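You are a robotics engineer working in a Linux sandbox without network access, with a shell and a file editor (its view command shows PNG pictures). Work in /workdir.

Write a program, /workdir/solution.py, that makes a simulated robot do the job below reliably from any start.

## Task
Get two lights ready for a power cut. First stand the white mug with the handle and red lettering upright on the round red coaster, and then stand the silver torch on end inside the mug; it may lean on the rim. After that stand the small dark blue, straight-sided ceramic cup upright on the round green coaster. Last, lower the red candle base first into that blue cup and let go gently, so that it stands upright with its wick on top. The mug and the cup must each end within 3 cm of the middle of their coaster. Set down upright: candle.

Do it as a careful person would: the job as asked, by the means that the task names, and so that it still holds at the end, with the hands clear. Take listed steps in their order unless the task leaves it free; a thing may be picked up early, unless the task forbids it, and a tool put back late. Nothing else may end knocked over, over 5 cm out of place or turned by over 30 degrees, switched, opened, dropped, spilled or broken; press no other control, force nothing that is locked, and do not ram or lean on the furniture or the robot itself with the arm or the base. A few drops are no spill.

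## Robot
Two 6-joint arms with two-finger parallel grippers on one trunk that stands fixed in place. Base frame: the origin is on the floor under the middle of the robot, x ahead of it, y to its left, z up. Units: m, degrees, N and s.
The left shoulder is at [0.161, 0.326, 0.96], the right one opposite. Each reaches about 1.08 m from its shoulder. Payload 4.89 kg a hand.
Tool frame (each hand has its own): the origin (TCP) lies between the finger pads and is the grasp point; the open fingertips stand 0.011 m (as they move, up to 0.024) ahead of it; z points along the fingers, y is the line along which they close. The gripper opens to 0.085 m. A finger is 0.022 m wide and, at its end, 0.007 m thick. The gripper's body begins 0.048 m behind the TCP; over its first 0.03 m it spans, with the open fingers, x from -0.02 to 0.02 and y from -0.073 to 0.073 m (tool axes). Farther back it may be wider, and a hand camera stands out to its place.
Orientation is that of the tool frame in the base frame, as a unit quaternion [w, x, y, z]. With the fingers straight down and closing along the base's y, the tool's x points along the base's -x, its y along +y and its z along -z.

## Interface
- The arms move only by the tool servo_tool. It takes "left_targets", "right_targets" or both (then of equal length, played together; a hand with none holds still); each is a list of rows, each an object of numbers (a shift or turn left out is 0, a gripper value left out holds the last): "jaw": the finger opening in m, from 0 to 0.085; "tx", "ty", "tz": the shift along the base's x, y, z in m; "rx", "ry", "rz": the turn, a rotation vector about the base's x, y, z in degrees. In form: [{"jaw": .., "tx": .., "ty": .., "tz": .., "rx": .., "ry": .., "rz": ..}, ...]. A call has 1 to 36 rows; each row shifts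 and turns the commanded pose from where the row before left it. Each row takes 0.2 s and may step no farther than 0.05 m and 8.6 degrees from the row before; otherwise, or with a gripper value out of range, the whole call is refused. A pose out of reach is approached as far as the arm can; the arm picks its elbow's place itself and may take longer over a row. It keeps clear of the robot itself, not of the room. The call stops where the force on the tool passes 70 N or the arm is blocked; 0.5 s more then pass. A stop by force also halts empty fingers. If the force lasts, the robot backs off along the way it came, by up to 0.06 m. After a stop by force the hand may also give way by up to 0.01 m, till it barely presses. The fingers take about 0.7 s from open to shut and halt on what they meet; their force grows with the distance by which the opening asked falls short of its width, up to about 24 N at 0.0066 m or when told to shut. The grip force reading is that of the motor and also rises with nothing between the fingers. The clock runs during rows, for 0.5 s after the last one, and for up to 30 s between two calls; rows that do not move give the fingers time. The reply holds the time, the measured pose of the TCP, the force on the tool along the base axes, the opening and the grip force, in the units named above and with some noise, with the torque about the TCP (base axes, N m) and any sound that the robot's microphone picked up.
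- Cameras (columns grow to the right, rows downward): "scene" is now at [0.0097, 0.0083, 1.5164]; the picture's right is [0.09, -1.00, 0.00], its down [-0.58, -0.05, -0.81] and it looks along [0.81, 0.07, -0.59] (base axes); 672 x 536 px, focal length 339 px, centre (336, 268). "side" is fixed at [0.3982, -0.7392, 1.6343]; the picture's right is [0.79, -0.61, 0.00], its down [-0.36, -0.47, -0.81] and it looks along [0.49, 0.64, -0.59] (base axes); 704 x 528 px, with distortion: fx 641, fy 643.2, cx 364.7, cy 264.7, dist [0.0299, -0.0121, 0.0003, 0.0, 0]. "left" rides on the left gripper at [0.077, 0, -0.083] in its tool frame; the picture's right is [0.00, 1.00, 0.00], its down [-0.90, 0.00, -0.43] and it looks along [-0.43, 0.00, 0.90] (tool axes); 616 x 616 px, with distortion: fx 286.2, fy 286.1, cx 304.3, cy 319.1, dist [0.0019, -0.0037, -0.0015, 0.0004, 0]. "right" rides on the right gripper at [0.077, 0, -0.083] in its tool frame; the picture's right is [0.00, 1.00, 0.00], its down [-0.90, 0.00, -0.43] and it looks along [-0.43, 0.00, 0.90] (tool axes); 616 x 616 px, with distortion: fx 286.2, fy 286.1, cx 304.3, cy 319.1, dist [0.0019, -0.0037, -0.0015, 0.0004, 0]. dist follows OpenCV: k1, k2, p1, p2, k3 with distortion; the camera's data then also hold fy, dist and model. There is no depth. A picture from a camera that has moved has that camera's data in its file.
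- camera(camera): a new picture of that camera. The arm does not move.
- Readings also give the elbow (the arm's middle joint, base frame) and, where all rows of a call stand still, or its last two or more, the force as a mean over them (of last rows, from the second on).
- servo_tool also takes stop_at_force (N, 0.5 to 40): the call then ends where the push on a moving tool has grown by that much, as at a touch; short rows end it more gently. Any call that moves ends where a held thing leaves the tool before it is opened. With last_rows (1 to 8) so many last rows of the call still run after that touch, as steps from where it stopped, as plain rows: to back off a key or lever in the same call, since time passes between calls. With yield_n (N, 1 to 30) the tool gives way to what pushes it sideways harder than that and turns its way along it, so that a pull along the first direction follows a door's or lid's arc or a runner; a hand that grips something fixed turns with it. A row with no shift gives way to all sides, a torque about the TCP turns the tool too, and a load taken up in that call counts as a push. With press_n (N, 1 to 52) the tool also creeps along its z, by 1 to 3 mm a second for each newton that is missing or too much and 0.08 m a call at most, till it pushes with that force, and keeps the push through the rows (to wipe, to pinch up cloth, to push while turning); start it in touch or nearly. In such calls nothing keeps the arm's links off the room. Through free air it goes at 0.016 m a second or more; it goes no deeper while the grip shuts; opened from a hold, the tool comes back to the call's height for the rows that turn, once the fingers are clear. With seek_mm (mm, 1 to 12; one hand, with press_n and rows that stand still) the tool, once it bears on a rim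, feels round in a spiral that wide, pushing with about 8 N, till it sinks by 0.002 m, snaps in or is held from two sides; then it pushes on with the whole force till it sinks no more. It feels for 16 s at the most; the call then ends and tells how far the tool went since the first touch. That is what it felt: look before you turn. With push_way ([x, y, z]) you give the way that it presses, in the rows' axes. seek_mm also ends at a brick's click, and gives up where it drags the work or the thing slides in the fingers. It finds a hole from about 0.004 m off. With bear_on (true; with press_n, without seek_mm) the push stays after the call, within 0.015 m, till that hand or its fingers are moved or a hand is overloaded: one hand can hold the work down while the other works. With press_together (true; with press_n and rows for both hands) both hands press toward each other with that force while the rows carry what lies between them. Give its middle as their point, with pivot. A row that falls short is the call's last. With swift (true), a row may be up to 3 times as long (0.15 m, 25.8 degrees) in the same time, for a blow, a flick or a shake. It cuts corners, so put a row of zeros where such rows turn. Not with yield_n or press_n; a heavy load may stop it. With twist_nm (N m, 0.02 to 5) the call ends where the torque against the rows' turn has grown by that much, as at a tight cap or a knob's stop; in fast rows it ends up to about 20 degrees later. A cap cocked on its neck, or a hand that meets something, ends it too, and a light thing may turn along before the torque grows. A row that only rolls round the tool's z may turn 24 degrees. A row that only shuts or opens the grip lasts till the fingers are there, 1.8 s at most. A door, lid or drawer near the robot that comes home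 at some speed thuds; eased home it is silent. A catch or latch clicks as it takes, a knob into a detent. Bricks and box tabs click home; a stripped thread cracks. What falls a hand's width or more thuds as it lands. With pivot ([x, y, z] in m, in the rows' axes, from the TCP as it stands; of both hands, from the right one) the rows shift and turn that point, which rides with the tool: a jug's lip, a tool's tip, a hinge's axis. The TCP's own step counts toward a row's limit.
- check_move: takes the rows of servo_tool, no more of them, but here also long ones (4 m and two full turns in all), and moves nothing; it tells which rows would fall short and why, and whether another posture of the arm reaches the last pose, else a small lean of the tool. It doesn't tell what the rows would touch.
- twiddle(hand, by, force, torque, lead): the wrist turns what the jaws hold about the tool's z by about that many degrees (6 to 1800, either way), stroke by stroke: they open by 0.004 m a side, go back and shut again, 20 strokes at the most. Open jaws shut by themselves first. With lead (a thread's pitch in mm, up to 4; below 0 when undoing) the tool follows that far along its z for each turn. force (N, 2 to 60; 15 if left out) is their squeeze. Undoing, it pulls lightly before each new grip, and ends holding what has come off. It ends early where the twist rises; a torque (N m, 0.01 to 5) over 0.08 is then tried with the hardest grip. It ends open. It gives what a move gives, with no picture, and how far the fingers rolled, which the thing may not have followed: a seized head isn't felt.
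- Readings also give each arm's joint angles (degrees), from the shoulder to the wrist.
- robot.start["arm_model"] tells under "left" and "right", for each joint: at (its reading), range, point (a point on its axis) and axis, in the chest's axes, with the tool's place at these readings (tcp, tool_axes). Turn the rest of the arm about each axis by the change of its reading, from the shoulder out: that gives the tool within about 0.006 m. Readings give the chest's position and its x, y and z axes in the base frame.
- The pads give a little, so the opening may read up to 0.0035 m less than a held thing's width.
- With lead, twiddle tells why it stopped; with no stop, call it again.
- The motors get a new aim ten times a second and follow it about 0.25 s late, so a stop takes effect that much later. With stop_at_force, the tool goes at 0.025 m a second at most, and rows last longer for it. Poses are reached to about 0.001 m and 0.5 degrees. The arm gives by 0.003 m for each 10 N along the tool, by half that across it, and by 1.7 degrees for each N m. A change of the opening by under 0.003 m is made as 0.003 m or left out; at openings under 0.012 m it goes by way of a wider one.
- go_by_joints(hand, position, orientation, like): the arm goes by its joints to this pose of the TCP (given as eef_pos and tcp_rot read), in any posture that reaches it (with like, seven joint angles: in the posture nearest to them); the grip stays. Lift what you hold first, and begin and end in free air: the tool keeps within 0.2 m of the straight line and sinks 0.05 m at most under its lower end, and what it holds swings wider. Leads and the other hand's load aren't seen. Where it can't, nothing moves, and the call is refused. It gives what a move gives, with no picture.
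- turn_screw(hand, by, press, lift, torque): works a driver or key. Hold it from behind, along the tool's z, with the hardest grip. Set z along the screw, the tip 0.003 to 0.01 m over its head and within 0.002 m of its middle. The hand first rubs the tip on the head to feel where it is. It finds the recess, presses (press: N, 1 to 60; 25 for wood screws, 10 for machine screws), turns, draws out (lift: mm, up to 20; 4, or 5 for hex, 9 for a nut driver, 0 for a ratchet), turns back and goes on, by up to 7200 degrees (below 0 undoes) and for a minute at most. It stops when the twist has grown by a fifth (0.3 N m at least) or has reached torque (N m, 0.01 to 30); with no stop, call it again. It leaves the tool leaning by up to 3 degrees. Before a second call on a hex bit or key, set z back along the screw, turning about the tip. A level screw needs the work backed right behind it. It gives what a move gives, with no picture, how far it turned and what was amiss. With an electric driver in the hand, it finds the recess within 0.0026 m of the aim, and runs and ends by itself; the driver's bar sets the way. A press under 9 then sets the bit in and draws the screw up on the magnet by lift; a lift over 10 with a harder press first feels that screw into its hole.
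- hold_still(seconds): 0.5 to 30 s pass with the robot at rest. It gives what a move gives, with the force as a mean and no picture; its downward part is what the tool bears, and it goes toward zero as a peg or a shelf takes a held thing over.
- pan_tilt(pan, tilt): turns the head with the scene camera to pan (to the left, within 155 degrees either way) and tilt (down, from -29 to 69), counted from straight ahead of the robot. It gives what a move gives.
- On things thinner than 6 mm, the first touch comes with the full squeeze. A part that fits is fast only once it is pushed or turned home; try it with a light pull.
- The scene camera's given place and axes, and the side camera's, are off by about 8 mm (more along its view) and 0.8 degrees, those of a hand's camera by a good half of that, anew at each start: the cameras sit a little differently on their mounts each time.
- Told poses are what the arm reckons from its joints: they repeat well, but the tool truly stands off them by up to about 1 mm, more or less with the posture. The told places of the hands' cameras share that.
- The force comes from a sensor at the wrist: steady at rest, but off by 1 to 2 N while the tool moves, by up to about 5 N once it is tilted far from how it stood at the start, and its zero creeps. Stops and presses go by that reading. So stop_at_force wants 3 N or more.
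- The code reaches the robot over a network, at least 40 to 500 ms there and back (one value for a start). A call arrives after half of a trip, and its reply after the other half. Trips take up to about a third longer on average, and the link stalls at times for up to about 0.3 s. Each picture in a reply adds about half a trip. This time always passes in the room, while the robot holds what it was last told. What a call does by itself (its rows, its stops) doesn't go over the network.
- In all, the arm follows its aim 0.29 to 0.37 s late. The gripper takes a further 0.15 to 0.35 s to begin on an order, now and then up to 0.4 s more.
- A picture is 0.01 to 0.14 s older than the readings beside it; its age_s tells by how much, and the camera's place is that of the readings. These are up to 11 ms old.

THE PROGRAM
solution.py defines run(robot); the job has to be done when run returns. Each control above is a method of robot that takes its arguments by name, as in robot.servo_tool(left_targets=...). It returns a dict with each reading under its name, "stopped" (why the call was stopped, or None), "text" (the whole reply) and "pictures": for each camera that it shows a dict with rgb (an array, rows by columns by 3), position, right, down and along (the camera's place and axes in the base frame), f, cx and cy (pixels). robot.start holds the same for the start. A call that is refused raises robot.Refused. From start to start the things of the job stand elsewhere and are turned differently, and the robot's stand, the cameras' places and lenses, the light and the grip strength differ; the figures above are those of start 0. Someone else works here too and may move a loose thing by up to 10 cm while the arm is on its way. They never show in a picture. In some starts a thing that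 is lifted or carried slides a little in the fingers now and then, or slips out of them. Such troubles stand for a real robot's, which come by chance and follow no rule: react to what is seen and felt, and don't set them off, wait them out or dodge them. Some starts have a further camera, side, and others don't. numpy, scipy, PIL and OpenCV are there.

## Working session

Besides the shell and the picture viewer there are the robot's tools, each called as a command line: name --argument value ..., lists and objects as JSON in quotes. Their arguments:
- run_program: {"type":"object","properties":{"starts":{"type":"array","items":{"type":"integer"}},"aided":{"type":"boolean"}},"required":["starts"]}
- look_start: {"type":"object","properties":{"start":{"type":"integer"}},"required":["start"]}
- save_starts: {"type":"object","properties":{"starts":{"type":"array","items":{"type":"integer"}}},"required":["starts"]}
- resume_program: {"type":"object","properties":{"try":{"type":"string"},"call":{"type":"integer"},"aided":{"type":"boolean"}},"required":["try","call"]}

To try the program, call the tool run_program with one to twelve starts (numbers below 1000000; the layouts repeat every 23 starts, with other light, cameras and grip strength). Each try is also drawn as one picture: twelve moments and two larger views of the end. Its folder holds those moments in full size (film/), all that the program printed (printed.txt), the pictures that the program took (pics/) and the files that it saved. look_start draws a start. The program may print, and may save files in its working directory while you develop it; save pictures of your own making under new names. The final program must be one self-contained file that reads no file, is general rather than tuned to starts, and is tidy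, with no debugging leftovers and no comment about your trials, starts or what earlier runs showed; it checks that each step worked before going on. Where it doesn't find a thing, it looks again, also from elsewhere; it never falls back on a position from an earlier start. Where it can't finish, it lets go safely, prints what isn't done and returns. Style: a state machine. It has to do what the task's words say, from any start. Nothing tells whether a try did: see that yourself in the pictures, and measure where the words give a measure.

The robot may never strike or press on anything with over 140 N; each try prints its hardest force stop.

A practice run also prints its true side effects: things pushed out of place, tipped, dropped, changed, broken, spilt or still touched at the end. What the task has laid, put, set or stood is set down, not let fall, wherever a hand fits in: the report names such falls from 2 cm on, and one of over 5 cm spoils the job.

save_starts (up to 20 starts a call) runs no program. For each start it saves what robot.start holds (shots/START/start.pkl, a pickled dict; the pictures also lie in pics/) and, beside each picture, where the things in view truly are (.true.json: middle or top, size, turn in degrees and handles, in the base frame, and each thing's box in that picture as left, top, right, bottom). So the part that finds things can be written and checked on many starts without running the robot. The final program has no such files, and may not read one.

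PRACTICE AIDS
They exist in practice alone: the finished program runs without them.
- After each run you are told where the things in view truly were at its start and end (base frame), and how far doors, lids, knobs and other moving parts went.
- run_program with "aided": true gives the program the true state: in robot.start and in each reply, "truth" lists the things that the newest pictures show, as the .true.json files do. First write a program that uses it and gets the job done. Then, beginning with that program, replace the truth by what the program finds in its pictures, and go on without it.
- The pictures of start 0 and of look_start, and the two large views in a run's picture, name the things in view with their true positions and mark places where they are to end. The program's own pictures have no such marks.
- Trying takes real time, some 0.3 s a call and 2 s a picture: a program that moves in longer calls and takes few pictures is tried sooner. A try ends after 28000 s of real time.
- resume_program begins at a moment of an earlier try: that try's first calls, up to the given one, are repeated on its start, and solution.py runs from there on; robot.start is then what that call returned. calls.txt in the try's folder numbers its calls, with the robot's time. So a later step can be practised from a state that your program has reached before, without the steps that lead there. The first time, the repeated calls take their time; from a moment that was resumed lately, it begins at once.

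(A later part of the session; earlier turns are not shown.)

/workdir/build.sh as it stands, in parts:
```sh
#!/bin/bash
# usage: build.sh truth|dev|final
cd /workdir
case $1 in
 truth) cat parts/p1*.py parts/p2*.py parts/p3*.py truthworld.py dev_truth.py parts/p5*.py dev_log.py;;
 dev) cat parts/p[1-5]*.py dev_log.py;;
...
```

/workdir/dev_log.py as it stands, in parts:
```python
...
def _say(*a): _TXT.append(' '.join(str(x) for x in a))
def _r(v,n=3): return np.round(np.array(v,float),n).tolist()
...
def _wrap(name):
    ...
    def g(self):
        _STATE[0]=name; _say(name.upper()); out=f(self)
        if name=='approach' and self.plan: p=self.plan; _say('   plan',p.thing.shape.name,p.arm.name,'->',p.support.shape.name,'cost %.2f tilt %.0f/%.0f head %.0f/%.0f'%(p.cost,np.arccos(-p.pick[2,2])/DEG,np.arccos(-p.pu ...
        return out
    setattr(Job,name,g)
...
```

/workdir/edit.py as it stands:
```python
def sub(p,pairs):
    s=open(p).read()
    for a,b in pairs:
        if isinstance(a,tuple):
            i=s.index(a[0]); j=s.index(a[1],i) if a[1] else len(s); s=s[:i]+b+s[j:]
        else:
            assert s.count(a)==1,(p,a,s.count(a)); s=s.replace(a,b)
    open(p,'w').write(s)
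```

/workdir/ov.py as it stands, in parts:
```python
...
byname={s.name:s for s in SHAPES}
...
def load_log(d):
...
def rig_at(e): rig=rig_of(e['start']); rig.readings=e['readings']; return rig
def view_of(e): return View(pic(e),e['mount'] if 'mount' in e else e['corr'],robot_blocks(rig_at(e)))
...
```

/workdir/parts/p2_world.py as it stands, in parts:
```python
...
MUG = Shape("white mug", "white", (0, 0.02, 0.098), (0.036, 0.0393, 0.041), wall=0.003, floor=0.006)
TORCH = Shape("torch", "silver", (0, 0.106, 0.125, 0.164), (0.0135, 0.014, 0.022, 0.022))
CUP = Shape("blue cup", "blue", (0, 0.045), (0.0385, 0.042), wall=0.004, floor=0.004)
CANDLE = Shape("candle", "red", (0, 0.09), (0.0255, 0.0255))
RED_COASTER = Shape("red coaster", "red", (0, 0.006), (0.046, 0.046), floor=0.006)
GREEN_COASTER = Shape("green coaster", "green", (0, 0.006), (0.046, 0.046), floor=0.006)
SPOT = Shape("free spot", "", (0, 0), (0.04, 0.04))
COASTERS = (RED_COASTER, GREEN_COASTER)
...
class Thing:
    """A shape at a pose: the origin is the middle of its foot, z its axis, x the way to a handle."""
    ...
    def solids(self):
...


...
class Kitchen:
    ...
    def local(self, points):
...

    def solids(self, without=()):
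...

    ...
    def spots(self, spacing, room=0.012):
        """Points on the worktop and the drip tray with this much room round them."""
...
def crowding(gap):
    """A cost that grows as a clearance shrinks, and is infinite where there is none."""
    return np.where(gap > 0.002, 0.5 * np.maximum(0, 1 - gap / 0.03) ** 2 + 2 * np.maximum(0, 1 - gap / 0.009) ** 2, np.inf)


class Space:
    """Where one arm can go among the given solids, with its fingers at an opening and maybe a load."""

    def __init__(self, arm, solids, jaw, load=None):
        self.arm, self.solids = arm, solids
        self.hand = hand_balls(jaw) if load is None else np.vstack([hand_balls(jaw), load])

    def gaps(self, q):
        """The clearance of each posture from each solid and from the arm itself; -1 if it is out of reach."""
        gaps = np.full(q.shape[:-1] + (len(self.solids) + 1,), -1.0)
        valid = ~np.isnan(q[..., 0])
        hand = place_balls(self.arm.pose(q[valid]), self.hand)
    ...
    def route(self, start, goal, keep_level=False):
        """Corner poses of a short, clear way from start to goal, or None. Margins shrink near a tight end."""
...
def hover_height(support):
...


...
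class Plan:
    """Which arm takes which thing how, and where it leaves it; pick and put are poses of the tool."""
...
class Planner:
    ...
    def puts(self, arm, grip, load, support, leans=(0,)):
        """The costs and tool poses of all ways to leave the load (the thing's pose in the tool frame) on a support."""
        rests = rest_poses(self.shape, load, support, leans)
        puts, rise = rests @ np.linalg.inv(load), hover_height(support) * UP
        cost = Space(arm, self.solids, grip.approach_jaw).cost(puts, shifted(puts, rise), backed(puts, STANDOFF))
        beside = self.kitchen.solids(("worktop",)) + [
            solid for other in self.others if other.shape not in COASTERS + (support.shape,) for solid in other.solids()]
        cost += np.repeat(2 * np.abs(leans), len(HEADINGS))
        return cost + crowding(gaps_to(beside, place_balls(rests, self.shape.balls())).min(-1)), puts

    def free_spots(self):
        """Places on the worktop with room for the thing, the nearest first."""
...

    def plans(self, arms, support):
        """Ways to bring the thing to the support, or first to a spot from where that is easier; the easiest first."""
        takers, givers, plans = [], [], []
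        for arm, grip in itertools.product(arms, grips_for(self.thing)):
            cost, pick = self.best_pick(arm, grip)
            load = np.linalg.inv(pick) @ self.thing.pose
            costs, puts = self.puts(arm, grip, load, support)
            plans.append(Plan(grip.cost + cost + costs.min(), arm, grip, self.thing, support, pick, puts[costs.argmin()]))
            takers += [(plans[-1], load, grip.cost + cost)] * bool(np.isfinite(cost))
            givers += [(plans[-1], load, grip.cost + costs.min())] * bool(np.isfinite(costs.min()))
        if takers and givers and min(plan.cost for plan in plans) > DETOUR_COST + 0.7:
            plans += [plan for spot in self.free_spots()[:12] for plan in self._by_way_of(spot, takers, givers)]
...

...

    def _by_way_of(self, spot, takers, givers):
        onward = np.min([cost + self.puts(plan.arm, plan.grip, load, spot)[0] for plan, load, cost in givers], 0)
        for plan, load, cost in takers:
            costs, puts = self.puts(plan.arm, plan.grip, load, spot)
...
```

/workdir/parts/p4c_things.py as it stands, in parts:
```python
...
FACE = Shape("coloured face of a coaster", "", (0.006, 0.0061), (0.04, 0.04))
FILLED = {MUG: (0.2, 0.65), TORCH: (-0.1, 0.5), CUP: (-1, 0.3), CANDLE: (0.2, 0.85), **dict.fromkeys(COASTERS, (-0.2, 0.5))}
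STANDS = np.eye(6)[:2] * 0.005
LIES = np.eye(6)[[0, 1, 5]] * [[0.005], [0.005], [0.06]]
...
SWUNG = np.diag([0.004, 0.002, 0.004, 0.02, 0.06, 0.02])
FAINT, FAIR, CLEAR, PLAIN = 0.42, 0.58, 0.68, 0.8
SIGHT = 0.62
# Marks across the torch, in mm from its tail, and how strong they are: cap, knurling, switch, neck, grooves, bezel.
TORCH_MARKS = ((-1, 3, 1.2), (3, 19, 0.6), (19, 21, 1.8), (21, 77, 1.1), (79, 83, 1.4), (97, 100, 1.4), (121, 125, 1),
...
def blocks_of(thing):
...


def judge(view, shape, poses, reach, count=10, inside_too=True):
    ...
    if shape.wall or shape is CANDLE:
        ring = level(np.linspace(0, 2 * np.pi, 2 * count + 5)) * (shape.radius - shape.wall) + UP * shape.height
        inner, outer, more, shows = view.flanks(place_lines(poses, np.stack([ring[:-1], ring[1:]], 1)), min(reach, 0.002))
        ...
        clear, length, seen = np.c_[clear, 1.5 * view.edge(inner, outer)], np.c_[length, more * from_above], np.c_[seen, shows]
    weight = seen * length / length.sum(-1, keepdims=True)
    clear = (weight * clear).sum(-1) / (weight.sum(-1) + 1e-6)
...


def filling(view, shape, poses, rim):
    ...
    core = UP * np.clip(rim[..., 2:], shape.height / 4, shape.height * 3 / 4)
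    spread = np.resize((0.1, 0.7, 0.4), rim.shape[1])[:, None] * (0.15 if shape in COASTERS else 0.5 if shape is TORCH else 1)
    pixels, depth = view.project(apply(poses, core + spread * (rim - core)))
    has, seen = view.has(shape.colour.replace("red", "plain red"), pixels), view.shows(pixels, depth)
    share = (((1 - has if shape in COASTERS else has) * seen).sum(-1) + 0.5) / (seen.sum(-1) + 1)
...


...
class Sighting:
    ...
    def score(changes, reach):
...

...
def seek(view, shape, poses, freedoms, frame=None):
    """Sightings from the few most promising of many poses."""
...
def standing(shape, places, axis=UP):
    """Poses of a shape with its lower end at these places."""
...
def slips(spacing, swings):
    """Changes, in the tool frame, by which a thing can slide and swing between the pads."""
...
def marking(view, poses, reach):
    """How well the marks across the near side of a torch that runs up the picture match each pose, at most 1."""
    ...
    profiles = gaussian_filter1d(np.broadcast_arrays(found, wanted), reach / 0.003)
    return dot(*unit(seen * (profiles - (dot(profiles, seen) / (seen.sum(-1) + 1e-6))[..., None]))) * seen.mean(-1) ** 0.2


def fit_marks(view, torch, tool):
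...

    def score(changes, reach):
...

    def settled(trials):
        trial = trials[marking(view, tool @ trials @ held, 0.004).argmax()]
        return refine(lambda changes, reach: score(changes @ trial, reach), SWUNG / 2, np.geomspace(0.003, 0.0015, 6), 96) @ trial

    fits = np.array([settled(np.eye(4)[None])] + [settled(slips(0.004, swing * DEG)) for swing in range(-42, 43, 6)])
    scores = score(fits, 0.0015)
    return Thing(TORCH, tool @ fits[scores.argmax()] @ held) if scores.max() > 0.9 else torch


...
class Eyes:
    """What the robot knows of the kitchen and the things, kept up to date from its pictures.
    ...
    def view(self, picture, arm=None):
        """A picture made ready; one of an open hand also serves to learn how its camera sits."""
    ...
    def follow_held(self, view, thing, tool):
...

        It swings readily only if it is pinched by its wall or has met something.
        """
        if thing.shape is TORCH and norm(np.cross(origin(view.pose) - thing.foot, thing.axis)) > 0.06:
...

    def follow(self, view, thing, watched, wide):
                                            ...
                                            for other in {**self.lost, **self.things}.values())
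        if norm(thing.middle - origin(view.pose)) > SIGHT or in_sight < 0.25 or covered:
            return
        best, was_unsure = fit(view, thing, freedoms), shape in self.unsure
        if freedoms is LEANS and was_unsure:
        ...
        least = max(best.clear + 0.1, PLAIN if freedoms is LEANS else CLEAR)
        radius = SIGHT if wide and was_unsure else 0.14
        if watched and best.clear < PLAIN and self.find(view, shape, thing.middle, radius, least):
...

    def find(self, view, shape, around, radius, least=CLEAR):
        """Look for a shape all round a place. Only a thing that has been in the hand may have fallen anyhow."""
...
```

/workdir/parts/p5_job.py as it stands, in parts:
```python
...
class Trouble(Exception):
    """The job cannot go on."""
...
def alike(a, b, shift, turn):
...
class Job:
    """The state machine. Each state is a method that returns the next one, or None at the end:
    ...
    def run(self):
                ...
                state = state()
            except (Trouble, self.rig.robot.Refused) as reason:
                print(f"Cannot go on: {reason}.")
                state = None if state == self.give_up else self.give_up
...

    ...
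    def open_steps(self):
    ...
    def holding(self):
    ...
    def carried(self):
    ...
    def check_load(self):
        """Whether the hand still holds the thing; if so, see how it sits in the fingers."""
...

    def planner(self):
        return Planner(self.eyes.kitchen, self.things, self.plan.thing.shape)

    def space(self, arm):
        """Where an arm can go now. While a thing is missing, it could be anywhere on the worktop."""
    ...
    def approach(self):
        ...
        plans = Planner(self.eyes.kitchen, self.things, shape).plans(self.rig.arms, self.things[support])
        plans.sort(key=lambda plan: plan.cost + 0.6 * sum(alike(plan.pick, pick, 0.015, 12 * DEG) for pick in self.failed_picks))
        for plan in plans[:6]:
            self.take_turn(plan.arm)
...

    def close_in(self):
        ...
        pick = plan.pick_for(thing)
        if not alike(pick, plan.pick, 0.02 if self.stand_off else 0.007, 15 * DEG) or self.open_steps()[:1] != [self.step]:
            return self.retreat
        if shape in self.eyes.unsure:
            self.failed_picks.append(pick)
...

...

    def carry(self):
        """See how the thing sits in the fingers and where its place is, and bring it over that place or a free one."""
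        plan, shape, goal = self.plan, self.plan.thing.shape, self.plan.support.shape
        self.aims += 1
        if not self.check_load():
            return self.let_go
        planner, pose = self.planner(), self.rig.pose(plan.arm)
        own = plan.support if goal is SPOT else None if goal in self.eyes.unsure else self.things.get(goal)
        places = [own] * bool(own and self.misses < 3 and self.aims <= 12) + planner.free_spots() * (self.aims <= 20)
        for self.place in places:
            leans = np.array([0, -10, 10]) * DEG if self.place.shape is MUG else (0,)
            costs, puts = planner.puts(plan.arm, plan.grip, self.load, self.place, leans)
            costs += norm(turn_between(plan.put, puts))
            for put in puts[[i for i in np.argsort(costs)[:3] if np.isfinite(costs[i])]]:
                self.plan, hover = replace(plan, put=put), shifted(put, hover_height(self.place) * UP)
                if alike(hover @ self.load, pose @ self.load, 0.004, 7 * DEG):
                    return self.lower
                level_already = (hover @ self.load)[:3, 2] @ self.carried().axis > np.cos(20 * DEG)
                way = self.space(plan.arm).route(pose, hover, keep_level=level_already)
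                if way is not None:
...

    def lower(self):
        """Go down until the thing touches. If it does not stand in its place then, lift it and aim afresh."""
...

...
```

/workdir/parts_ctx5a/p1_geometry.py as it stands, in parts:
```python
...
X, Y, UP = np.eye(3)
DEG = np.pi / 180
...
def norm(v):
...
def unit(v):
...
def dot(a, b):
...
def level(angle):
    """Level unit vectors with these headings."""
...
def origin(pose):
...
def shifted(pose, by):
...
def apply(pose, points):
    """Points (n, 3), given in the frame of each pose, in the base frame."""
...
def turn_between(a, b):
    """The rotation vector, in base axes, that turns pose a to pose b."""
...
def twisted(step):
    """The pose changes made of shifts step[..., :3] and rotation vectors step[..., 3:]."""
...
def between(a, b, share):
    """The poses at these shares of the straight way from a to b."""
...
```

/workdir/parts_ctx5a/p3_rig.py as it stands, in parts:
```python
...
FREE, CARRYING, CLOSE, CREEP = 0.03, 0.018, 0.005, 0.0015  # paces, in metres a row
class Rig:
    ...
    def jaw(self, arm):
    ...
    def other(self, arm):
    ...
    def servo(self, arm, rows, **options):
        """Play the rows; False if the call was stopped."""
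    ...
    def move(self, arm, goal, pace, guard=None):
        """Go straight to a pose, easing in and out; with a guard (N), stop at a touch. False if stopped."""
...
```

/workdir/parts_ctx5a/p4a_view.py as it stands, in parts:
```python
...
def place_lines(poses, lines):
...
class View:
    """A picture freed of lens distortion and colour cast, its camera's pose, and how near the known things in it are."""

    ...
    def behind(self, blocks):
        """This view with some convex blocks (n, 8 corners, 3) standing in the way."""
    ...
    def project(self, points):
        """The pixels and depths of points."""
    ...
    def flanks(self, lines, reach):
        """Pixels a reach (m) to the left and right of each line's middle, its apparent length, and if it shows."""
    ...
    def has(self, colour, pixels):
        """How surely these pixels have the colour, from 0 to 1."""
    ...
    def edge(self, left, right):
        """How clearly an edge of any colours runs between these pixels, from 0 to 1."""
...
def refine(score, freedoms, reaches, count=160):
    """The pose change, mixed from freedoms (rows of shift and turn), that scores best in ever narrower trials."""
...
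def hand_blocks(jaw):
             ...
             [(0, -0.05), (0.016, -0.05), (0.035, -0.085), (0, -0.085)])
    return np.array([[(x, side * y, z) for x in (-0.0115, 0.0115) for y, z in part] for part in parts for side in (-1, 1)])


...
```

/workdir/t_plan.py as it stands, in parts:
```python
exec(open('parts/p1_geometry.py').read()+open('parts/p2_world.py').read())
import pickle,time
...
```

```bash
cd /workdir && python - <<'EOF'
exec(open('edit.py').read())
sub('parts/p2_world.py',[
(("    return np.where(gap > 0.002, 0.5 *","\n\n\nclass Space"),'''    cost = 0.5 * np.maximum(0, 1 - gap / 0.03) ** 2 + 2 * np.maximum(0, 1 - gap / 0.009) ** 2
    return np.where(gap > 0.002, cost, np.inf)'''),
(('        beside = self.kitchen.solids(("worktop",)) + [','        cost += np.repeat(2'),'''        beside = [other for other in self.others if other.shape not in (*COASTERS, support.shape)]
        beside = self.kitchen.solids(("worktop",)) + [solid for other in beside for solid in other.solids()]
'''),
(("            plans.append(Plan(grip.cost + cost + costs.min()","        if takers and givers"),'''            plan = Plan(grip.cost + cost + costs.min(), arm, grip, self.thing, support, pick, puts[costs.argmin()])
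            plans.append(plan)
            if np.isfinite(cost):
                takers.append((plan, load, grip.cost + cost))
            if np.isfinite(costs.min()):
                givers.append((plan, load, grip.cost + costs.min()))
'''),
('''    def _by_way_of(self, spot, takers, givers):
''','''    def _by_way_of(self, spot, takers, givers):
        """Ways to leave the thing on a spot with a grip that can take it, for a grip that can deliver it."""
'''),
])
sub('parts/p4a_view.py',[
('"""A picture freed of lens distortion and colour cast, its camera\'s pose, and how near the known things in it are."""','"""A picture freed of distortion and colour cast, its camera\'s pose, and how near the known things in it are."""'),
("    return np.array([[(x, side * y, z) for x in (-0.0115, 0.0115) for y, z in part] for part in parts for side in (-1, 1)])",
 "    return np.array([[(x, side * y, z) for x in (-0.0115, 0.0115) for y, z in part]\n                     for part in parts for side in (-1, 1)])")])
sub('parts/p4c_things.py',[
(("FILLED = {","STANDS = "),'''# The shares of its own colour inside an outline at which a shape counts as absent and as present.
FILLED = {MUG: (0.2, 0.65), TORCH: (-0.1, 0.5), CUP: (-1, 0.3), CANDLE: (0.2, 0.85),
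          RED_COASTER: (-0.2, 0.5), GREEN_COASTER: (-0.2, 0.5)}
# Freedoms for a fit, as rows of shift and turn: of a thing at rest, and of one in the fingers (in the tool frame).
'''),
("FAINT, FAIR, CLEAR, PLAIN = 0.42, 0.58, 0.68, 0.8\nSIGHT = 0.62\n","FAINT, FAIR, CLEAR, PLAIN = 0.42, 0.58, 0.68, 0.8  # how clearly an outline shows\nSIGHT = 0.62  # how far a hand's camera is trusted\n"),
(("        ring = level(np.linspace(0, 2 * np.pi, 2 * count + 5))","    weight = seen * length"),'''        rim = level(np.linspace(0, 2 * np.pi, 2 * count + 5)) * (shape.radius - shape.wall) + UP * shape.height
        rim = place_lines(poses, np.stack([rim[:-1], rim[1:]], 1))
        inner, outer, rim_length, rim_seen = view.flanks(rim, min(reach, 0.002))
        from_above = np.clip(4 * (eyes[:, 2:] - shape.height) / norm(eyes)[:, None] - 0.5, 0, 1)
        clear, length = np.c_[clear, 1.5 * view.edge(inner, outer)], np.c_[length, rim_length * from_above]
        seen = np.c_[seen, rim_seen]
'''),
(("    spread = np.resize((0.1, 0.7, 0.4)","    has, seen = view.has(shape.colour.replace"),'''    spread = np.resize((0.1, 0.7, 0.4), rim.shape[1]) * (0.15 if shape in COASTERS else 0.5 if shape is TORCH else 1)
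    pixels, depth = view.project(apply(poses, core + spread[:, None] * (rim - core)))
'''),
("    return dot(*unit(seen * (profiles - (dot(profiles, seen) / (seen.sum(-1) + 1e-6))[..., None]))) * seen.mean(-1) ** 0.2\n",
 "    profiles = seen * (profiles - (dot(profiles, seen) / (seen.sum(-1) + 1e-6))[..., None])\n    return dot(*unit(profiles)) * seen.mean(-1) ** 0.2\n"),
(("    def settled(trials):","    scores = score(fits, 0.0015)"),'''    def settled(trials):
        trial, reaches = trials[marking(view, tool @ trials @ held, 0.004).argmax()], np.geomspace(0.003, 0.0015, 6)
        return refine(lambda changes, reach: score(changes @ trial, reach), SWUNG / 2, reaches, 96) @ trial

    fits = np.array([settled(np.eye(4)[None])] + [settled(slips(0.004, swing * DEG)) for swing in range(-42, 43, 6)])
'''),
("        It swings readily only if it is pinched by its wall or has met something.\n","        It swings readily only if it is pinched by its wall or has met something. A torch seen end-on shows no swing.\n"),
])
sub('parts/p5_job.py',[
(("        plans.sort(key=lambda plan: plan.cost + 0.6","        for plan in plans[:6]"),'''        plans.sort(key=lambda plan: plan.cost + 0.6 * sum(alike(plan.pick, failed, 0.015, 12 * DEG)
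                                                          for failed in self.failed_picks))
'''),
(("        if not alike(pick, plan.pick, 0.02 if","        if shape in self.eyes.unsure:"),'''        moved = not alike(pick, plan.pick, 0.02 if self.stand_off else 0.007, 15 * DEG)
        if moved or self.open_steps()[:1] != [self.step]:
            return self.retreat
'''),
(("    def carry(self):","    def lower(self):"),'''    def carry(self):
        """See how the thing sits in the fingers and where its place is, and bring it over that place."""
        self.aims += 1
        if not self.check_load():
            return self.let_go
        arm, pose = self.plan.arm, self.rig.pose(self.plan.arm)
        for place, put in self.ways_to_put():
            self.place, self.plan = place, replace(self.plan, put=put)
            hover = shifted(put, hover_height(place) * UP)
            if alike(hover @ self.load, pose @ self.load, 0.004, 7 * DEG):
                return self.lower
            level_already = (hover @ self.load)[:3, 2] @ self.carried().axis > np.cos(20 * DEG)
            way = self.space(arm).route(pose, hover, keep_level=level_already)
            if way is not None:
                all(self.rig.move(arm, corner, CARRYING) for corner in way)
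                return self.carry
        raise Trouble(f"there is no place for the {self.plan.thing.shape.name}")

'''),
("    def planner(self):\n",'''    def ways_to_put(self):
        """Places and tool poses for the held thing: its own place, unless that is in doubt, then free spots."""
        plan, planner, goal = self.plan, self.planner(), self.plan.support.shape
        places = planner.free_spots() if self.aims <= 20 else []
        if self.misses < 3 and self.aims <= 12 and (goal is SPOT or goal in set(self.things) - self.eyes.unsure):
            places.insert(0, self.things.get(goal, plan.support))
        for place in places:
            leans = np.array([0, -10, 10]) * DEG if place.shape is MUG else (0,)
            costs, puts = planner.puts(plan.arm, plan.grip, self.load, place, leans)
            costs += norm(turn_between(plan.put, puts))
            yield from ((place, puts[i]) for i in np.argsort(costs)[:3] if np.isfinite(costs[i]))

    def planner(self):
'''),
("            except (Trouble, self.rig.robot.Refused) as reason:\n","            except Exception as reason:\n"),
])
sub('dev_log.py',[("_STATE[0]=name; _say(name.upper()); out=f(self)","_STATE[0]=name; _say(name.upper())\n        try: out=f(self)\n        except Exception: _say(_tb.format_exc()); raise")])
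EOF
awk 'length>120{print FILENAME":"FNR": "length}' parts/*.py
cat > t_cov.py <<'EOF'
exec(open('ov.py').read().split("if __name__")[0])
from multiprocessing import Pool
def one(d):
    L=load_log(d); out=[]
    for e in L:
        if 'after' not in e: continue
        E=Eyes(rig_at(e)); E.kitchen=e['k']; E.things={byname[n]:Thing(byname[n],p) for n,p in e['after'].items()}
        for sh,top in ((RED_COASTER,MUG),(GREEN_COASTER,CUP)):
            if sh in E.things and top in E.things and norm(E.things[top].foot-E.things[sh].foot)<0.05 and (e['wide'] or e['state'] in('retreat','carry')) and norm(E.things[sh].foot-origin(view_of(e).pose))<0.5:
                v=view_of(e).behind([b for o in E.things.values() for b in blocks_of(o)]); sp=e['k'].spots(0.011); sp=sp[(norm(sp-E.things[sh].foot)<0.14)&(norm(sp-E.things[sh].foot)>0.025)]
                S=[s for s in seek(v,sh,standing(sh,sp),STANDS) if s.in_sight>0.45 and norm(s.thing.foot-e['T'][sh].foot)>0.02]
                out+=[(round(float(s.clear),2),round(float(s.in_sight),2),sh.name,d[9:],e['cam']+str(e['index']),e['state']) for s in S]
    return out
if __name__=='__main__':
    with Pool(2) as p: R=sum(p.map(one,sorted(glob.glob('runs/01[12]_*'))),[])
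    print(len(R)); print(*sorted(R)[::-1][:8],sep='\n')
EOF
time python t_cov.py
```

```text
282
(0.63, 0.74, 'red coaster', 'start52', 'left12', 'retreat')
(0.53, 0.68, 'red coaster', 'start51', 'left21', 'inspect')
(0.52, 0.54, 'red coaster', 'start51', 'right9', 'retreat')
(0.51, 0.46, 'red coaster', 'start54', 'left9', 'carry')
(0.49, 1.0, 'red coaster', 'start61', 'right14', 'carry')
(0.49, 1.0, 'red coaster', 'start44', 'right31', 'inspect')
(0.49, 0.58, 'red coaster', 'start62', 'right14', 'carry')
(0.49, 0.48, 'red coaster', 'start64', 'right11', 'carry')
real	0m51.200s
user	1m32.776s
sys	0m3.892s
```

```bash
cd /workdir && python - <<'EOF'
exec(open('edit.py').read())
sub('parts/p4c_things.py',[('''        if norm(thing.middle - origin(view.pose)) > SIGHT or in_sight < 0.25 or covered:
            return
''','''        if covered and watched:
            self.find(view, shape, thing.middle, MOVE, PLAIN)
        if covered or in_sight < 0.25 or norm(thing.middle - origin(view.pose)) > SIGHT:
            return
'''),("radius = SIGHT if wide and was_unsure else 0.14","radius = SIGHT if wide and was_unsure else MOVE"),
("SIGHT = 0.62  # how far a hand's camera is trusted\n","SIGHT = 0.62  # how far a hand's camera is trusted\nMOVE = 0.14  # how far round its place a thing is sought that may have been moved\n")])
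sub('build.sh',[(" final)"," hook) cat parts/p[1-5]*.py dev_log.py $2;;\n final)")])
EOF
cat > hook_drop.py <<'EOF'

# ---- dev only: the program itself lets each thing fall once, to test the recovery
_DROPPED=set(); _carry=Job.carry
def _carry2(self):
    sh=self.plan.thing.shape; rng=np.random.default_rng(int(self.rig.robot.start['pictures']['scene']['rgb'].sum())+len(_DROPPED))
    if sh in _DROPPED or not self.holding(): return _carry(self)
    _DROPPED.add(sh); arm=self.plan.arm; move=self.rig.move; n=[0]; share=rng.uniform(0.1,0.8); tilt=rng.choice([0,0,25])*DEG
    def move2(a,goal,pace,guard=None):
        self.rig.move=move; mid=between(self.rig.pose(a),goal,share); move(a,mid,pace,guard)
        if tilt: move(a,shifted(mid,0.02*UP)@twisted(np.r_[0,0,0,0,-tilt,0]),CLOSE,guard=8)
        _say('HOOK drop',sh.name,'low end',_r(self.carried().low_end),'lean %.0f'%(self.carried().lean/DEG))
        pose=self.rig.pose(a); self.rig.servo(a,[{'jaw':self.plan.grip.approach_jaw}]); self.rig.servo(a,[{'jaw':0.0}]); _say('HOOK gap',self.rig.jaw(a)); return False
    self.rig.move=move2
    try: return _carry(self)
    finally: self.rig.move=move
Job.carry=_carry2
EOF
./build.sh hook hook_drop.py; cat > st.sh <<'EOF'
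for d in "$@"; do echo "${d#runs/}: $(cat $d/printed.txt | tr '\n' ' ' | cut -c1-250) $(grep -E '^[A-Z_]+$|^   plan|^HOOK drop|^Traceback' $d/log.txt | sed -E 's/CLOSE_IN/i/;s/CHOOSE//;s/APPROACH/|/;s/GRASP/g/;s/LIFT/l/;s/CARRY/c/;s/LOWER/w/;s/LET_GO/o/;s/RETREAT/r/;s/SEARCH/S/;s/SURVEY//;s/INSPECT/I/;s/^HOOK.*/DROP/;s/^   plan (white |blue )?([a-z]+) (.)[a-z]+ -> (free spot)?.* cost ([0-9.]+).*/\2:\3:\5\4 /' | tr -d '\n')"; done
EOF
bash st.sh runs/012_start64
```

```text
1761 solution.py
012_start64:  SSS|mug:r:1.37 iiiglcccwor|torch:r:2.87 iiir|torch:r:1.92 ir|torch:l:3.11 iiiglccwor|cup:r:0.25 iiiglccwor|candle:r:0.14 iiiglccworI
```

run_program --starts '[65,66,67,68,69,70]' --aided true

```text
start 65: the program ran to its end; ended at 544 s after 214 calls; force stops 0; side effects: none; picture: runs/013_start65/film.png
truly, at the start (base frame, m): lettered mug middle [0.799, 0.315, 0.998], turned -118.0 degrees; coaster middle [0.883, -0.08, 0.913], turned 42.0 degrees; torch middle [0.654, -0.093, 0.932], turned 143.0 degrees; white mug top [0.808, 0.332, 0.955], turned -118.0 degrees; ramekin middle [1.046, -0.309, 0.933], turned 171.0 degrees; coaster middle [0.813, -0.236, 0.913], turned -131.0 degrees; pillar candle middle [0.607, -0.266, 0.955], turned 10.0 degrees; ramekin top [1.046, -0.309, 0.914], turned 171.0 degrees; fridge door middle [0.545, 0.828, 1.373], turned to 0.0 degrees (shut 0.0, open 110.0); cocoa sachet middle [0.683, 0.054, 0.912], turned -90.0 degrees
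truly, at the end (base frame, m): lettered mug middle [0.864, -0.088, 0.965], turned -152.0 degrees; coaster middle [0.883, -0.08, 0.913], turned 42.0 degrees; torch middle [0.878, -0.084, 1.005], turned 43.0 degrees; white mug top [0.88, -0.079, 0.922], turned -152.0 degrees; ramekin middle [0.813, -0.236, 0.938], turned 171.0 degrees; coaster middle [0.813, -0.236, 0.913], turned -131.0 degrees; pillar candle middle [0.811, -0.237, 0.965], turned 3.0 degrees; ramekin top [0.813, -0.236, 0.92], turned 171.0 degrees; fridge door middle [0.545, 0.828, 1.373], turned to 0.0 degrees (shut 0.0, open 110.0); cocoa sachet middle [0.767, 0.069, 0.917], turned -115.0 degrees; cocoa sachet middle [0.683, 0.054, 0.912], turned -90.0 degrees; tall beaker middle [1.115, -0.191, 1.039], turned -90.0 degrees; steam knob middle [0.845, 0.247, 1.15], turned to 0.0 degrees (shut 0.0, open 90.0); cocoa sachet middle [0.799, 0.102, 0.912], turned -82.0 degrees; sink window handle middle [1.044, 0.141, 1.382], turned to 0.0 degrees (shut 0.0, open 180.0); coffee spoon middle [1.102, -0.061, 0.978], turned 64.0 degrees
truly, parts that move: fridge door turns from 0 (shut) to 110 (open) degrees: 0 at the start, 0 to 0 on the way, 0 at the end; steam knob turns from 0 (shut) to 90 (open) degrees: 0 at the start, 0 to 0 on the way, 0 at the end; coffee machine rinse key slides from 0 (shut) to 3 (open) mm: -0 at the start, -0 to -0 on the way, -0 at the end; coffee strength dial turns from 0 (shut) to 180 (open) degrees: 90 at the start, 90 to 90 on the way, 90 at the end; coffee machine power key slides from 0 (shut) to 3 (open) mm: -0 at the start, -0 to -0 on the way, -0 at the end; coffee machine espresso key slides from 0 (shut) to 3 (open) mm: -0 at the start, -0 to -0 on the way, -0 at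 the end; coffee machine long coffee key slides from 0 (shut) to 3 (open) mm: -0 at the start, -0 to -0 on the way, -0 at the end; tap spout turns from -15 (shut) to 80 (open) degrees: 0 at the start, 0 to 0 on the way, 0 at the end

start 66: the program ran to its end; ended at 172 s after 52 calls; force stops 0; side effects: white mug tipped; white mug was dropped, not set down; picture: runs/013_start66/film.png
truly, at the start (base frame, m): lettered mug middle [0.799, 0.216, 0.998], turned -118.0 degrees; coaster middle [0.959, -0.198, 0.913], turned 17.0 degrees; torch middle [0.592, -0.081, 0.932], turned -83.0 degrees; white mug top [0.808, 0.232, 0.955], turned -118.0 degrees; ramekin middle [0.993, -0.362, 0.933], turned -28.0 degrees; coaster middle [0.813, -0.299, 0.913], turned -57.0 degrees; pillar candle middle [0.671, -0.416, 0.955], turned 41.0 degrees; ramekin top [0.993, -0.362, 0.914], turned -28.0 degrees; steam knob middle [0.845, 0.147, 1.15], turned to 0.0 degrees (shut 0.0, open 90.0); coffee machine rinse key middle [0.856, 0.177, 1.207], slid to -0.0 (shut 0.0, open 0.003); coffee strength dial middle [0.845, 0.232, 1.17], turned to 90.0 degrees (shut 0.0, open 180.0); coffee machine power key middle [0.856, 0.29, 1.207], slid to -0.0 (shut 0.0, open 0.003); coffee machine espresso key middle [0.856, 0.29, 1.178], slid to -0.0 (shut 0.0, open 0.003); cocoa sachet middle [0.683, -0.046, 0.912], turned -90.0 degrees
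truly, at the end (base frame, m): lettered mug middle [0.58, 0.247, 0.938], turned -163.0 degrees; coaster middle [0.959, -0.198, 0.913], turned 17.0 degrees; torch middle [0.592, -0.081, 0.932], turned -83.0 degrees; white mug top [0.607, 0.21, 0.949], turned -163.0 degrees; ramekin middle [0.993, -0.362, 0.933], turned -28.0 degrees; coaster middle [0.813, -0.299, 0.913], turned -57.0 degrees; pillar candle middle [0.671, -0.416, 0.955], turned 41.0 degrees; ramekin top [0.993, -0.362, 0.914], turned -28.0 degrees; coffee machine rinse key middle [0.856, 0.177, 1.207], slid to -0.0 (shut 0.0, open 0.003); steam knob middle [0.845, 0.147, 1.15], turned to 0.0 degrees (shut 0.0, open 90.0); coffee strength dial middle [0.845, 0.232, 1.17], turned to 90.0 degrees (shut 0.0, open 180.0); coffee machine power key middle [0.856, 0.29, 1.207], slid to -0.0 (shut 0.0, open 0.003); coffee machine espresso key middle [0.856, 0.29, 1.178], slid to -0.0 (shut 0.0, open 0.003); cocoa sachet middle [0.683, -0.046, 0.912], turned -90.0 degrees
truly, parts that move: steam knob turns from 0 (shut) to 90 (open) degrees: 0 at the start, 0 to 0 on the way, 0 at the end; coffee machine rinse key slides from 0 (shut) to 3 (open) mm: -0 at the start, -0 to -0 on the way, -0 at the end; coffee strength dial turns from 0 (shut) to 180 (open) degrees: 90 at the start, 90 to 90 on the way, 90 at the end; coffee machine power key slides from 0 (shut) to 3 (open) mm: -0 at the start, -0 to -0 on the way, -0 at the end; coffee machine espresso key slides from 0 (shut) to 3 (open) mm: -0 at the start, -0 to -0 on the way, -0 at the end; fridge door turns from 0 (shut) to 110 (open) degrees: 0 at the start, 0 to 0 on the way, 0 at the end; coffee machine long coffee key slides from 0 (shut) to 3 (open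) mm: -0 at the start, -0 to -0 on the way, -0 at the end
Cannot go on: the white mug would not go to its place.
Not done: standing the white mug on the red coaster.
Not done: standing the torch in the white mug.
Not done: standing the blue cup on the green coaster.
Not done: standing the candle in the blue cup.

start 67: the program ran to its end; ended at 492 s after 195 calls; force stops 0; side effects: none; picture: runs/013_start67/film.png
truly, at the start (base frame, m): lettered mug middle [0.849, 0.266, 0.998], turned -118.0 degrees; coaster middle [0.95, -0.078, 0.913], turned -97.0 degrees; torch middle [0.795, -0.227, 0.932], turned 57.0 degrees; white mug top [0.858, 0.282, 0.955], turned -118.0 degrees; ramekin middle [1.093, -0.377, 0.933], turned -104.0 degrees; coaster middle [0.964, -0.372, 0.913], turned -171.0 degrees; pillar candle middle [0.653, -0.371, 0.955], turned -63.0 degrees; ramekin top [1.093, -0.377, 0.914], turned -104.0 degrees; fridge door middle [0.594, 0.778, 1.373], turned to 0.0 degrees (shut 0.0, open 110.0)
truly, at the end (base frame, m): lettered mug middle [0.959, -0.063, 0.965], turned 61.0 degrees; coaster middle [0.95, -0.078, 0.913], turned -97.0 degrees; torch middle [0.947, -0.08, 1.004], turned 18.0 degrees; white mug top [0.95, -0.079, 0.922], turned 61.0 degrees; ramekin middle [0.964, -0.37, 0.938], turned -118.0 degrees; coaster middle [0.964, -0.372, 0.913], turned -171.0 degrees; pillar candle middle [0.963, -0.371, 0.965], turned -60.0 degrees; ramekin top [0.964, -0.37, 0.92], turned -118.0 degrees; fridge door middle [0.594, 0.778, 1.373], turned to 0.0 degrees (shut 0.0, open 110.0); sink window middle [1.131, -0.44, 1.498], turned to 11.5 degrees (shut 0.0, open 12.0); sink window handle middle [1.094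, 0.091, 1.382], turned to 0.0 degrees (shut 0.0, open 180.0); tall beaker middle [1.165, -0.241, 1.039], turned -90.0 degrees
truly, parts that move: fridge door turns from 0 (shut) to 110 (open) degrees: 0 at the start, 0 to 0 on the way, 0 at the end; steam knob turns from 0 (shut) to 90 (open) degrees: 0 at the start, 0 to 0 on the way, 0 at the end; coffee machine rinse key slides from 0 (shut) to 3 (open) mm: -0 at the start, -0 to -0 on the way, -0 at the end; coffee strength dial turns from 0 (shut) to 180 (open) degrees: 90 at the start, 90 to 90 on the way, 90 at the end; coffee machine power key slides from 0 (shut) to 3 (open) mm: -0 at the start, -0 to -0 on the way, -0 at the end; coffee machine espresso key slides from 0 (shut) to 3 (open) mm: -0 at the start, -0 to -0 on the way, -0 at the end; coffee machine long coffee key slides from 0 (shut) to 3 (open) mm: -0 at the start, -0 to -0 on the way, -0 at the end; sink window handle turns from 0 (shut) to 180 (open) degrees: 0 at the start, 0 to 0 on the way, 0 at the end

start 68: the program ran to its end; ended at 494 s after 186 calls; force stops 0; side effects: none; picture: runs/013_start68/film.png
truly, at the start (base frame, m): lettered mug middle [0.799, 0.216, 0.998], turned -118.0 degrees; coaster middle [0.944, -0.192, 0.913], turned 61.0 degrees; torch middle [0.652, -0.259, 0.932], turned 43.0 degrees; white mug top [0.808, 0.232, 0.955], turned -118.0 degrees; ramekin middle [0.797, -0.212, 0.933], turned 63.0 degrees; coaster middle [0.835, -0.392, 0.913], turned -160.0 degrees; pillar candle middle [0.641, -0.455, 0.955], turned -12.0 degrees; ramekin top [0.797, -0.212, 0.914], turned 63.0 degrees; fridge door middle [0.544, 0.728, 1.373], turned to 0.0 degrees (shut 0.0, open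 110.0)
truly, at the end (base frame, m): lettered mug middle [0.933, -0.205, 0.965], turned -134.0 degrees; coaster middle [0.944, -0.192, 0.913], turned 61.0 degrees; torch middle [0.95, -0.191, 1.005], turned 179.0 degrees; white mug top [0.946, -0.192, 0.922], turned -134.0 degrees; ramekin middle [0.835, -0.393, 0.938], turned 57.0 degrees; coaster middle [0.835, -0.392, 0.913], turned -160.0 degrees; pillar candle middle [0.836, -0.393, 0.965], turned -3.0 degrees; ramekin top [0.835, -0.393, 0.92], turned 57.0 degrees; fridge door middle [0.544, 0.728, 1.373], turned to 0.0 degrees (shut 0.0, open 110.0); sink window handle middle [1.044, 0.041, 1.382], turned to 0.0 degrees (shut 0.0, open 180.0); steam knob middle [0.845, 0.147, 1.15], turned to 0.0 degrees (shut 0.0, open 90.0); tall beaker middle [1.115, -0.291, 1.039], turned -90.0 degrees; cocoa sachet middle [0.767, -0.031, 0.917], turned -115.0 degrees; sink window middle [1.081, -0.49, 1.498], turned to 11.5 degrees (shut 0.0, open 12.0); cocoa sachet middle [0.683, -0.046, 0.912], turned -90.0 degrees; coffee spoon middle [1.102, -0.161, 0.978], turned 64.0 degrees
truly, parts that move: fridge door turns from 0 (shut) to 110 (open) degrees: 0 at the start, 0 to 0 on the way, 0 at the end; steam knob turns from 0 (shut) to 90 (open) degrees: 0 at the start, 0 to 0 on the way, 0 at the end; coffee strength dial turns from 0 (shut) to 180 (open) degrees: 90 at the start, 90 to 90 on the way, 90 at the end; coffee machine rinse key slides from 0 (shut) to 3 (open) mm: -0 at the start, -0 to -0 on the way, -0 at the end; coffee machine power key slides from 0 (shut) to 3 (open) mm: -0 at the start, -0 to -0 on the way, -0 at the end; coffee machine espresso key slides from 0 (shut) to 3 (open) mm: -0 at the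 start, -0 to -0 on the way, -0 at the end; coffee machine long coffee key slides from 0 (shut) to 3 (open) mm: -0 at the start, -0 to -0 on the way, -0 at the end; sink window turns from 0 (shut) to 12 (open) degrees: 11.5 at the start, 11.5 to 11.5 on the way, 11.5 at the end

start 69: the program ran to its end; ended at 165 s after 46 calls; force stops 0; side effects: white mug tipped; white mug was dropped, not set down; picture: runs/013_start69/film.png
truly, at the start (base frame, m): lettered mug middle [0.849, 0.265, 0.998], turned -118.0 degrees; coaster middle [0.974, -0.135, 0.913], turned 64.0 degrees; torch middle [0.724, -0.168, 0.932], turned 58.0 degrees; white mug top [0.858, 0.282, 0.955], turned -118.0 degrees; ramekin middle [0.968, -0.308, 0.933], turned 116.0 degrees; coaster middle [0.786, -0.339, 0.913], turned -80.0 degrees; pillar candle middle [0.665, -0.293, 0.955], turned -9.0 degrees; ramekin top [0.968, -0.308, 0.914], turned 116.0 degrees; fridge door middle [0.595, 0.778, 1.373], turned to 0.0 degrees (shut 0.0, open 110.0)
truly, at the end (base frame, m): lettered mug middle [0.647, 0.288, 0.941], turned -145.0 degrees; coaster middle [0.974, -0.135, 0.913], turned 64.0 degrees; torch middle [0.724, -0.168, 0.932], turned 58.0 degrees; white mug top [0.686, 0.262, 0.949], turned -145.0 degrees; ramekin middle [0.968, -0.308, 0.933], turned 116.0 degrees; coaster middle [0.786, -0.339, 0.913], turned -80.0 degrees; pillar candle middle [0.665, -0.293, 0.955], turned -9.0 degrees; ramekin top [0.968, -0.308, 0.914], turned 116.0 degrees; coffee strength dial middle [0.895, 0.282, 1.17], turned to 90.0 degrees (shut 0.0, open 180.0); coffee machine power key middle [0.907, 0.34, 1.207], slid to -0.0 (shut 0.0, open 0.003); coffee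 machine rinse key middle [0.907, 0.227, 1.207], slid to -0.0 (shut 0.0, open 0.003); coffee machine espresso key middle [0.907, 0.34, 1.178], slid to -0.0 (shut 0.0, open 0.003); steam knob middle [0.895, 0.197, 1.15], turned to 0.0 degrees (shut 0.0, open 90.0); coffee machine long coffee key middle [0.907, 0.34, 1.149], slid to -0.0 (shut 0.0, open 0.003)
truly, parts that move: fridge door turns from 0 (shut) to 110 (open) degrees: 0 at the start, 0 to 0 on the way, 0 at the end; steam knob turns from 0 (shut) to 90 (open) degrees: 0 at the start, 0 to 0 on the way, 0 at the end; coffee machine rinse key slides from 0 (shut) to 3 (open) mm: -0 at the start, -0 to -0 on the way, -0 at the end; coffee strength dial turns from 0 (shut) to 180 (open) degrees: 90 at the start, 90 to 90 on the way, 90 at the end; coffee machine power key slides from 0 (shut) to 3 (open) mm: -0 at the start, -0 to -0 on the way, -0 at the end; coffee machine espresso key slides from 0 (shut) to 3 (open) mm: -0 at the start, -0 to -0 on the way, -0 at the end; coffee machine long coffee key slides from 0 (shut) to 3 (open) mm: -0 at the start, -0 to -0 on the way, -0 at the end
Cannot go on: the white mug would not go to its place.
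Not done: standing the white mug on the red coaster.
Not done: standing the torch in the white mug.
Not done: standing the blue cup on the green coaster.
Not done: standing the candle in the blue cup.

start 70: the program ran to its end; ended at 427 s after 180 calls; force stops 0; side effects: none; picture: runs/013_start70/film.png
truly, at the start (base frame, m): lettered mug middle [0.899, 0.216, 0.998], turned -118.0 degrees; coaster middle [1.009, -0.189, 0.913], turned -35.0 degrees; torch middle [0.75, -0.191, 0.932], turned -46.0 degrees; white mug top [0.908, 0.232, 0.955], turned -118.0 degrees; ramekin middle [1.096, -0.336, 0.933], turned -75.0 degrees; coaster middle [0.899, -0.326, 0.913], turned -93.0 degrees; pillar candle middle [0.791, -0.382, 0.955], turned -47.0 degrees; ramekin top [1.096, -0.336, 0.914], turned -75.0 degrees; fridge door middle [0.644, 0.728, 1.373], turned to 0.0 degrees (shut 0.0, open 110.0)
truly, at the end (base frame, m): lettered mug middle [1.012, -0.168, 0.965], turned 82.0 degrees; coaster middle [1.009, -0.189, 0.913], turned -35.0 degrees; torch middle [1.001, -0.185, 1.005], turned -28.0 degrees; white mug top [1.009, -0.186, 0.922], turned 82.0 degrees; ramekin middle [0.898, -0.325, 0.938], turned -112.0 degrees; coaster middle [0.899, -0.326, 0.913], turned -93.0 degrees; pillar candle middle [0.896, -0.326, 0.965], turned -36.0 degrees; ramekin top [0.898, -0.325, 0.92], turned -112.0 degrees; fridge door middle [0.644, 0.728, 1.373], turned to 0.0 degrees (shut 0.0, open 110.0); sink window handle middle [1.144, 0.041, 1.382], turned to 0.0 degrees (shut 0.0, open 180.0); cocoa sachet middle [0.783, -0.046, 0.912], turned -90.0 degrees; steam knob middle [0.945, 0.147, 1.15], turned to 0.0 degrees (shut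 0.0, open 90.0); cocoa sachet middle [0.867, -0.031, 0.917], turned -115.0 degrees
truly, parts that move: fridge door turns from 0 (shut) to 110 (open) degrees: 0 at the start, 0 to 0 on the way, 0 at the end; steam knob turns from 0 (shut) to 90 (open) degrees: 0 at the start, 0 to 0 on the way, 0 at the end; coffee machine rinse key slides from 0 (shut) to 3 (open) mm: -0 at the start, -0 to -0 on the way, -0 at the end; coffee strength dial turns from 0 (shut) to 180 (open) degrees: 90 at the start, 90 to 90 on the way, 90 at the end; coffee machine power key slides from 0 (shut) to 3 (open) mm: -0 at the start, -0 to -0 on the way, -0 at the end; coffee machine espresso key slides from 0 (shut) to 3 (open) mm: -0 at the start, -0 to -0 on the way, -0 at the end; coffee machine long coffee key slides from 0 (shut) to 3 (open) mm: -0 at the start, -0 to -0 on the way, -0 at the end; sink window turns from 0 (shut) to 12 (open) degrees: 11.5 at the start, 11.5 to 11.5 on the way, 11.5 at the end
```

```bash
cd /workdir; bash st.sh runs/013_*; grep -h "HOOK drop" runs/013_*/log.txt; for s in 66 69; do grep -v '#.* t[0-9]' runs/013_start$s/log.txt | sed -n '/HOOK drop/,$p' | grep look | cut -c1-150 | head -5; done; python - <<'EOF'
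exec(open('ov.py').read().split("if __name__")[0])
for s in (66,69):
    L=load_log('runs/013_start%d'%s); e=L[-1]; print([x['cam']+str(x['index']) for x in L][-11:], e['k'].local(Thing(MUG,e['after']['white mug']).middle), e['after']['white mug'][:3,2])
EOF
```

```text
013_start65:  S|mug:l:0.22 iiiglcDROPcorSS|mug:r:0.05 iiiglccwor|torch:r:0.19 iiiglcorS|torch:r:0.19 iiiglcDROPcorSS|torch:l:0.18 iiiglccwor|cup:r:0.20 iiiglcDROPcorS|cup:r:0.12 iiiglccwor|candle:r:0.14 iiiglcDROPcorS|candle:r:0.14 iiiglccworI
013_start66: Cannot go on: the white mug would not go to its place. Not done: standing the white mug on the red coaster. Not done: standing the torch in the white mug. Not done: standing the blue cup on the green coaster. Not done: standing the candle in the blue S|mug:r:0.26 iiiglcDROPcorS|mug:r:0.26 |mug:r:0.26 |mug:r:0.26 |mug:r:0.26 S|mug:r:0.26 |mug:r:0.26 |mug:r:0.26 Traceback (most recent call last):GIVE_UP
013_start67:  S|mug:l:0.50 iiiglcDROPcorSS|mug:r:0.21 iiiglccwor|torch:r:0.60 iiiglcDROPcorSSS|torch:r:2.25 iiiglccwor|cup:r:0.44 iiiglcDROPcorS|cup:r:0.46 iiiglccwor|candle:r:0.20 iiiglcDROPcorS|candle:r:0.20 iiiglccworI
013_start68:  S|mug:r:0.24 iiiglcDROPcorS|mug:r:0.02 iiiglcccwor|torch:r:0.23 iiiglcDROPcorS|torch:r:0.18 iiiglccwor|cup:r:0.12 iiiglcDROPcorSS|cup:r:0.12 iiiglccwor|candle:r:0.14 iiiglcDROPcorSS|candle:r:0.14 iiiglccworI
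013_start69: Cannot go on: the white mug would not go to its place. Not done: standing the white mug on the red coaster. Not done: standing the torch in the white mug. Not done: standing the blue cup on the green coaster. Not done: standing the candle in the blue |mug:r:1.29 iiiglcDROPcorS|mug:r:1.29 |mug:r:1.29 |mug:r:1.29 |mug:r:1.29 |mug:r:1.29 |mug:r:1.29 |mug:r:1.29 Traceback (most recent call last):GIVE_UP
013_start70:  |mug:r:1.18 iiiglcDROPcorS|mug:r:1.18 iiiglccwor|torch:r:0.26 iiiglcDROPcorS|torch:r:0.53 iiiglccwor|cup:r:0.50 iiiglcDROPcorS|cup:r:0.21 iiiglccwor|candle:r:0.14 iiiglcDROPcorS|candle:r:0.14 iiiglccworI
HOOK drop white mug low end [0.701, 0.315, 0.962] lean 0
HOOK drop torch low end [0.768, -0.165, 0.998] lean 81
HOOK drop blue cup low end [0.932, -0.276, 0.941] lean 1
HOOK drop candle low end [0.692, -0.257, 0.964] lean 25
HOOK drop white mug low end [0.686, 0.181, 0.977] lean 1
HOOK drop white mug low end [0.769, 0.235, 1.017] lean 24
HOOK drop torch low end [0.782, -0.243, 0.981] lean 65
HOOK drop blue cup low end [1.084, -0.382, 0.965] lean 25
HOOK drop candle low end [0.796, -0.361, 0.973] lean 0
HOOK drop white mug low end [0.693, 0.186, 0.976] lean 1
HOOK drop torch low end [0.645, -0.294, 0.969] lean 70
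HOOK drop blue cup low end [0.806, -0.266, 0.939] lean 1
HOOK drop candle low end [0.711, -0.455, 0.982] lean 25
HOOK drop white mug low end [0.746, 0.232, 0.969] lean 3
HOOK drop white mug low end [0.79, 0.19, 0.969] lean 1
HOOK drop torch low end [0.716, -0.138, 0.962] lean 79
HOOK drop blue cup low end [1.011, -0.348, 0.944] lean 0
HOOK drop candle low end [0.802, -0.369, 0.955] lean 0
   #30 look right9  | 
   #33 look right10 white mug FOUND lean 87 | whim 0.89/1.00
   #35 look right11  | whim 1.07/1.00 tort 0.93/0.45
   #37 look right12  | whim 0.99/1.00 tort 1.05/0.26
   #39 look right13  | whim 1.03/1.00 tort 0.70/1.00
   #27 look right8  | 
   #30 look right9 white mug FOUND lean 87 | whim 0.91/1.00 tort 0.86/0.71
   #34 look left2 white mug moved [-4.0, -1.0, 0.0] turned 1 | whim 0.89/1.00
   #36 look left3  | whim 0.96/1.00
   #38 look left4  | whim 0.90/1.00
['right8', 'right9', 'right10', 'right11', 'right12', 'right13', 'right14', 'right15', 'left2', 'left3', 'left4'] [ 0.03 -0.15  0.04] [-0.31  0.95  0.04]
['right6', 'right7', 'right8', 'right9', 'left2', 'left3', 'left4', 'left5', 'left6', 'left7', 'left8'] [ 0.04 -0.16  0.04] [-0.59  0.81  0.04]
```

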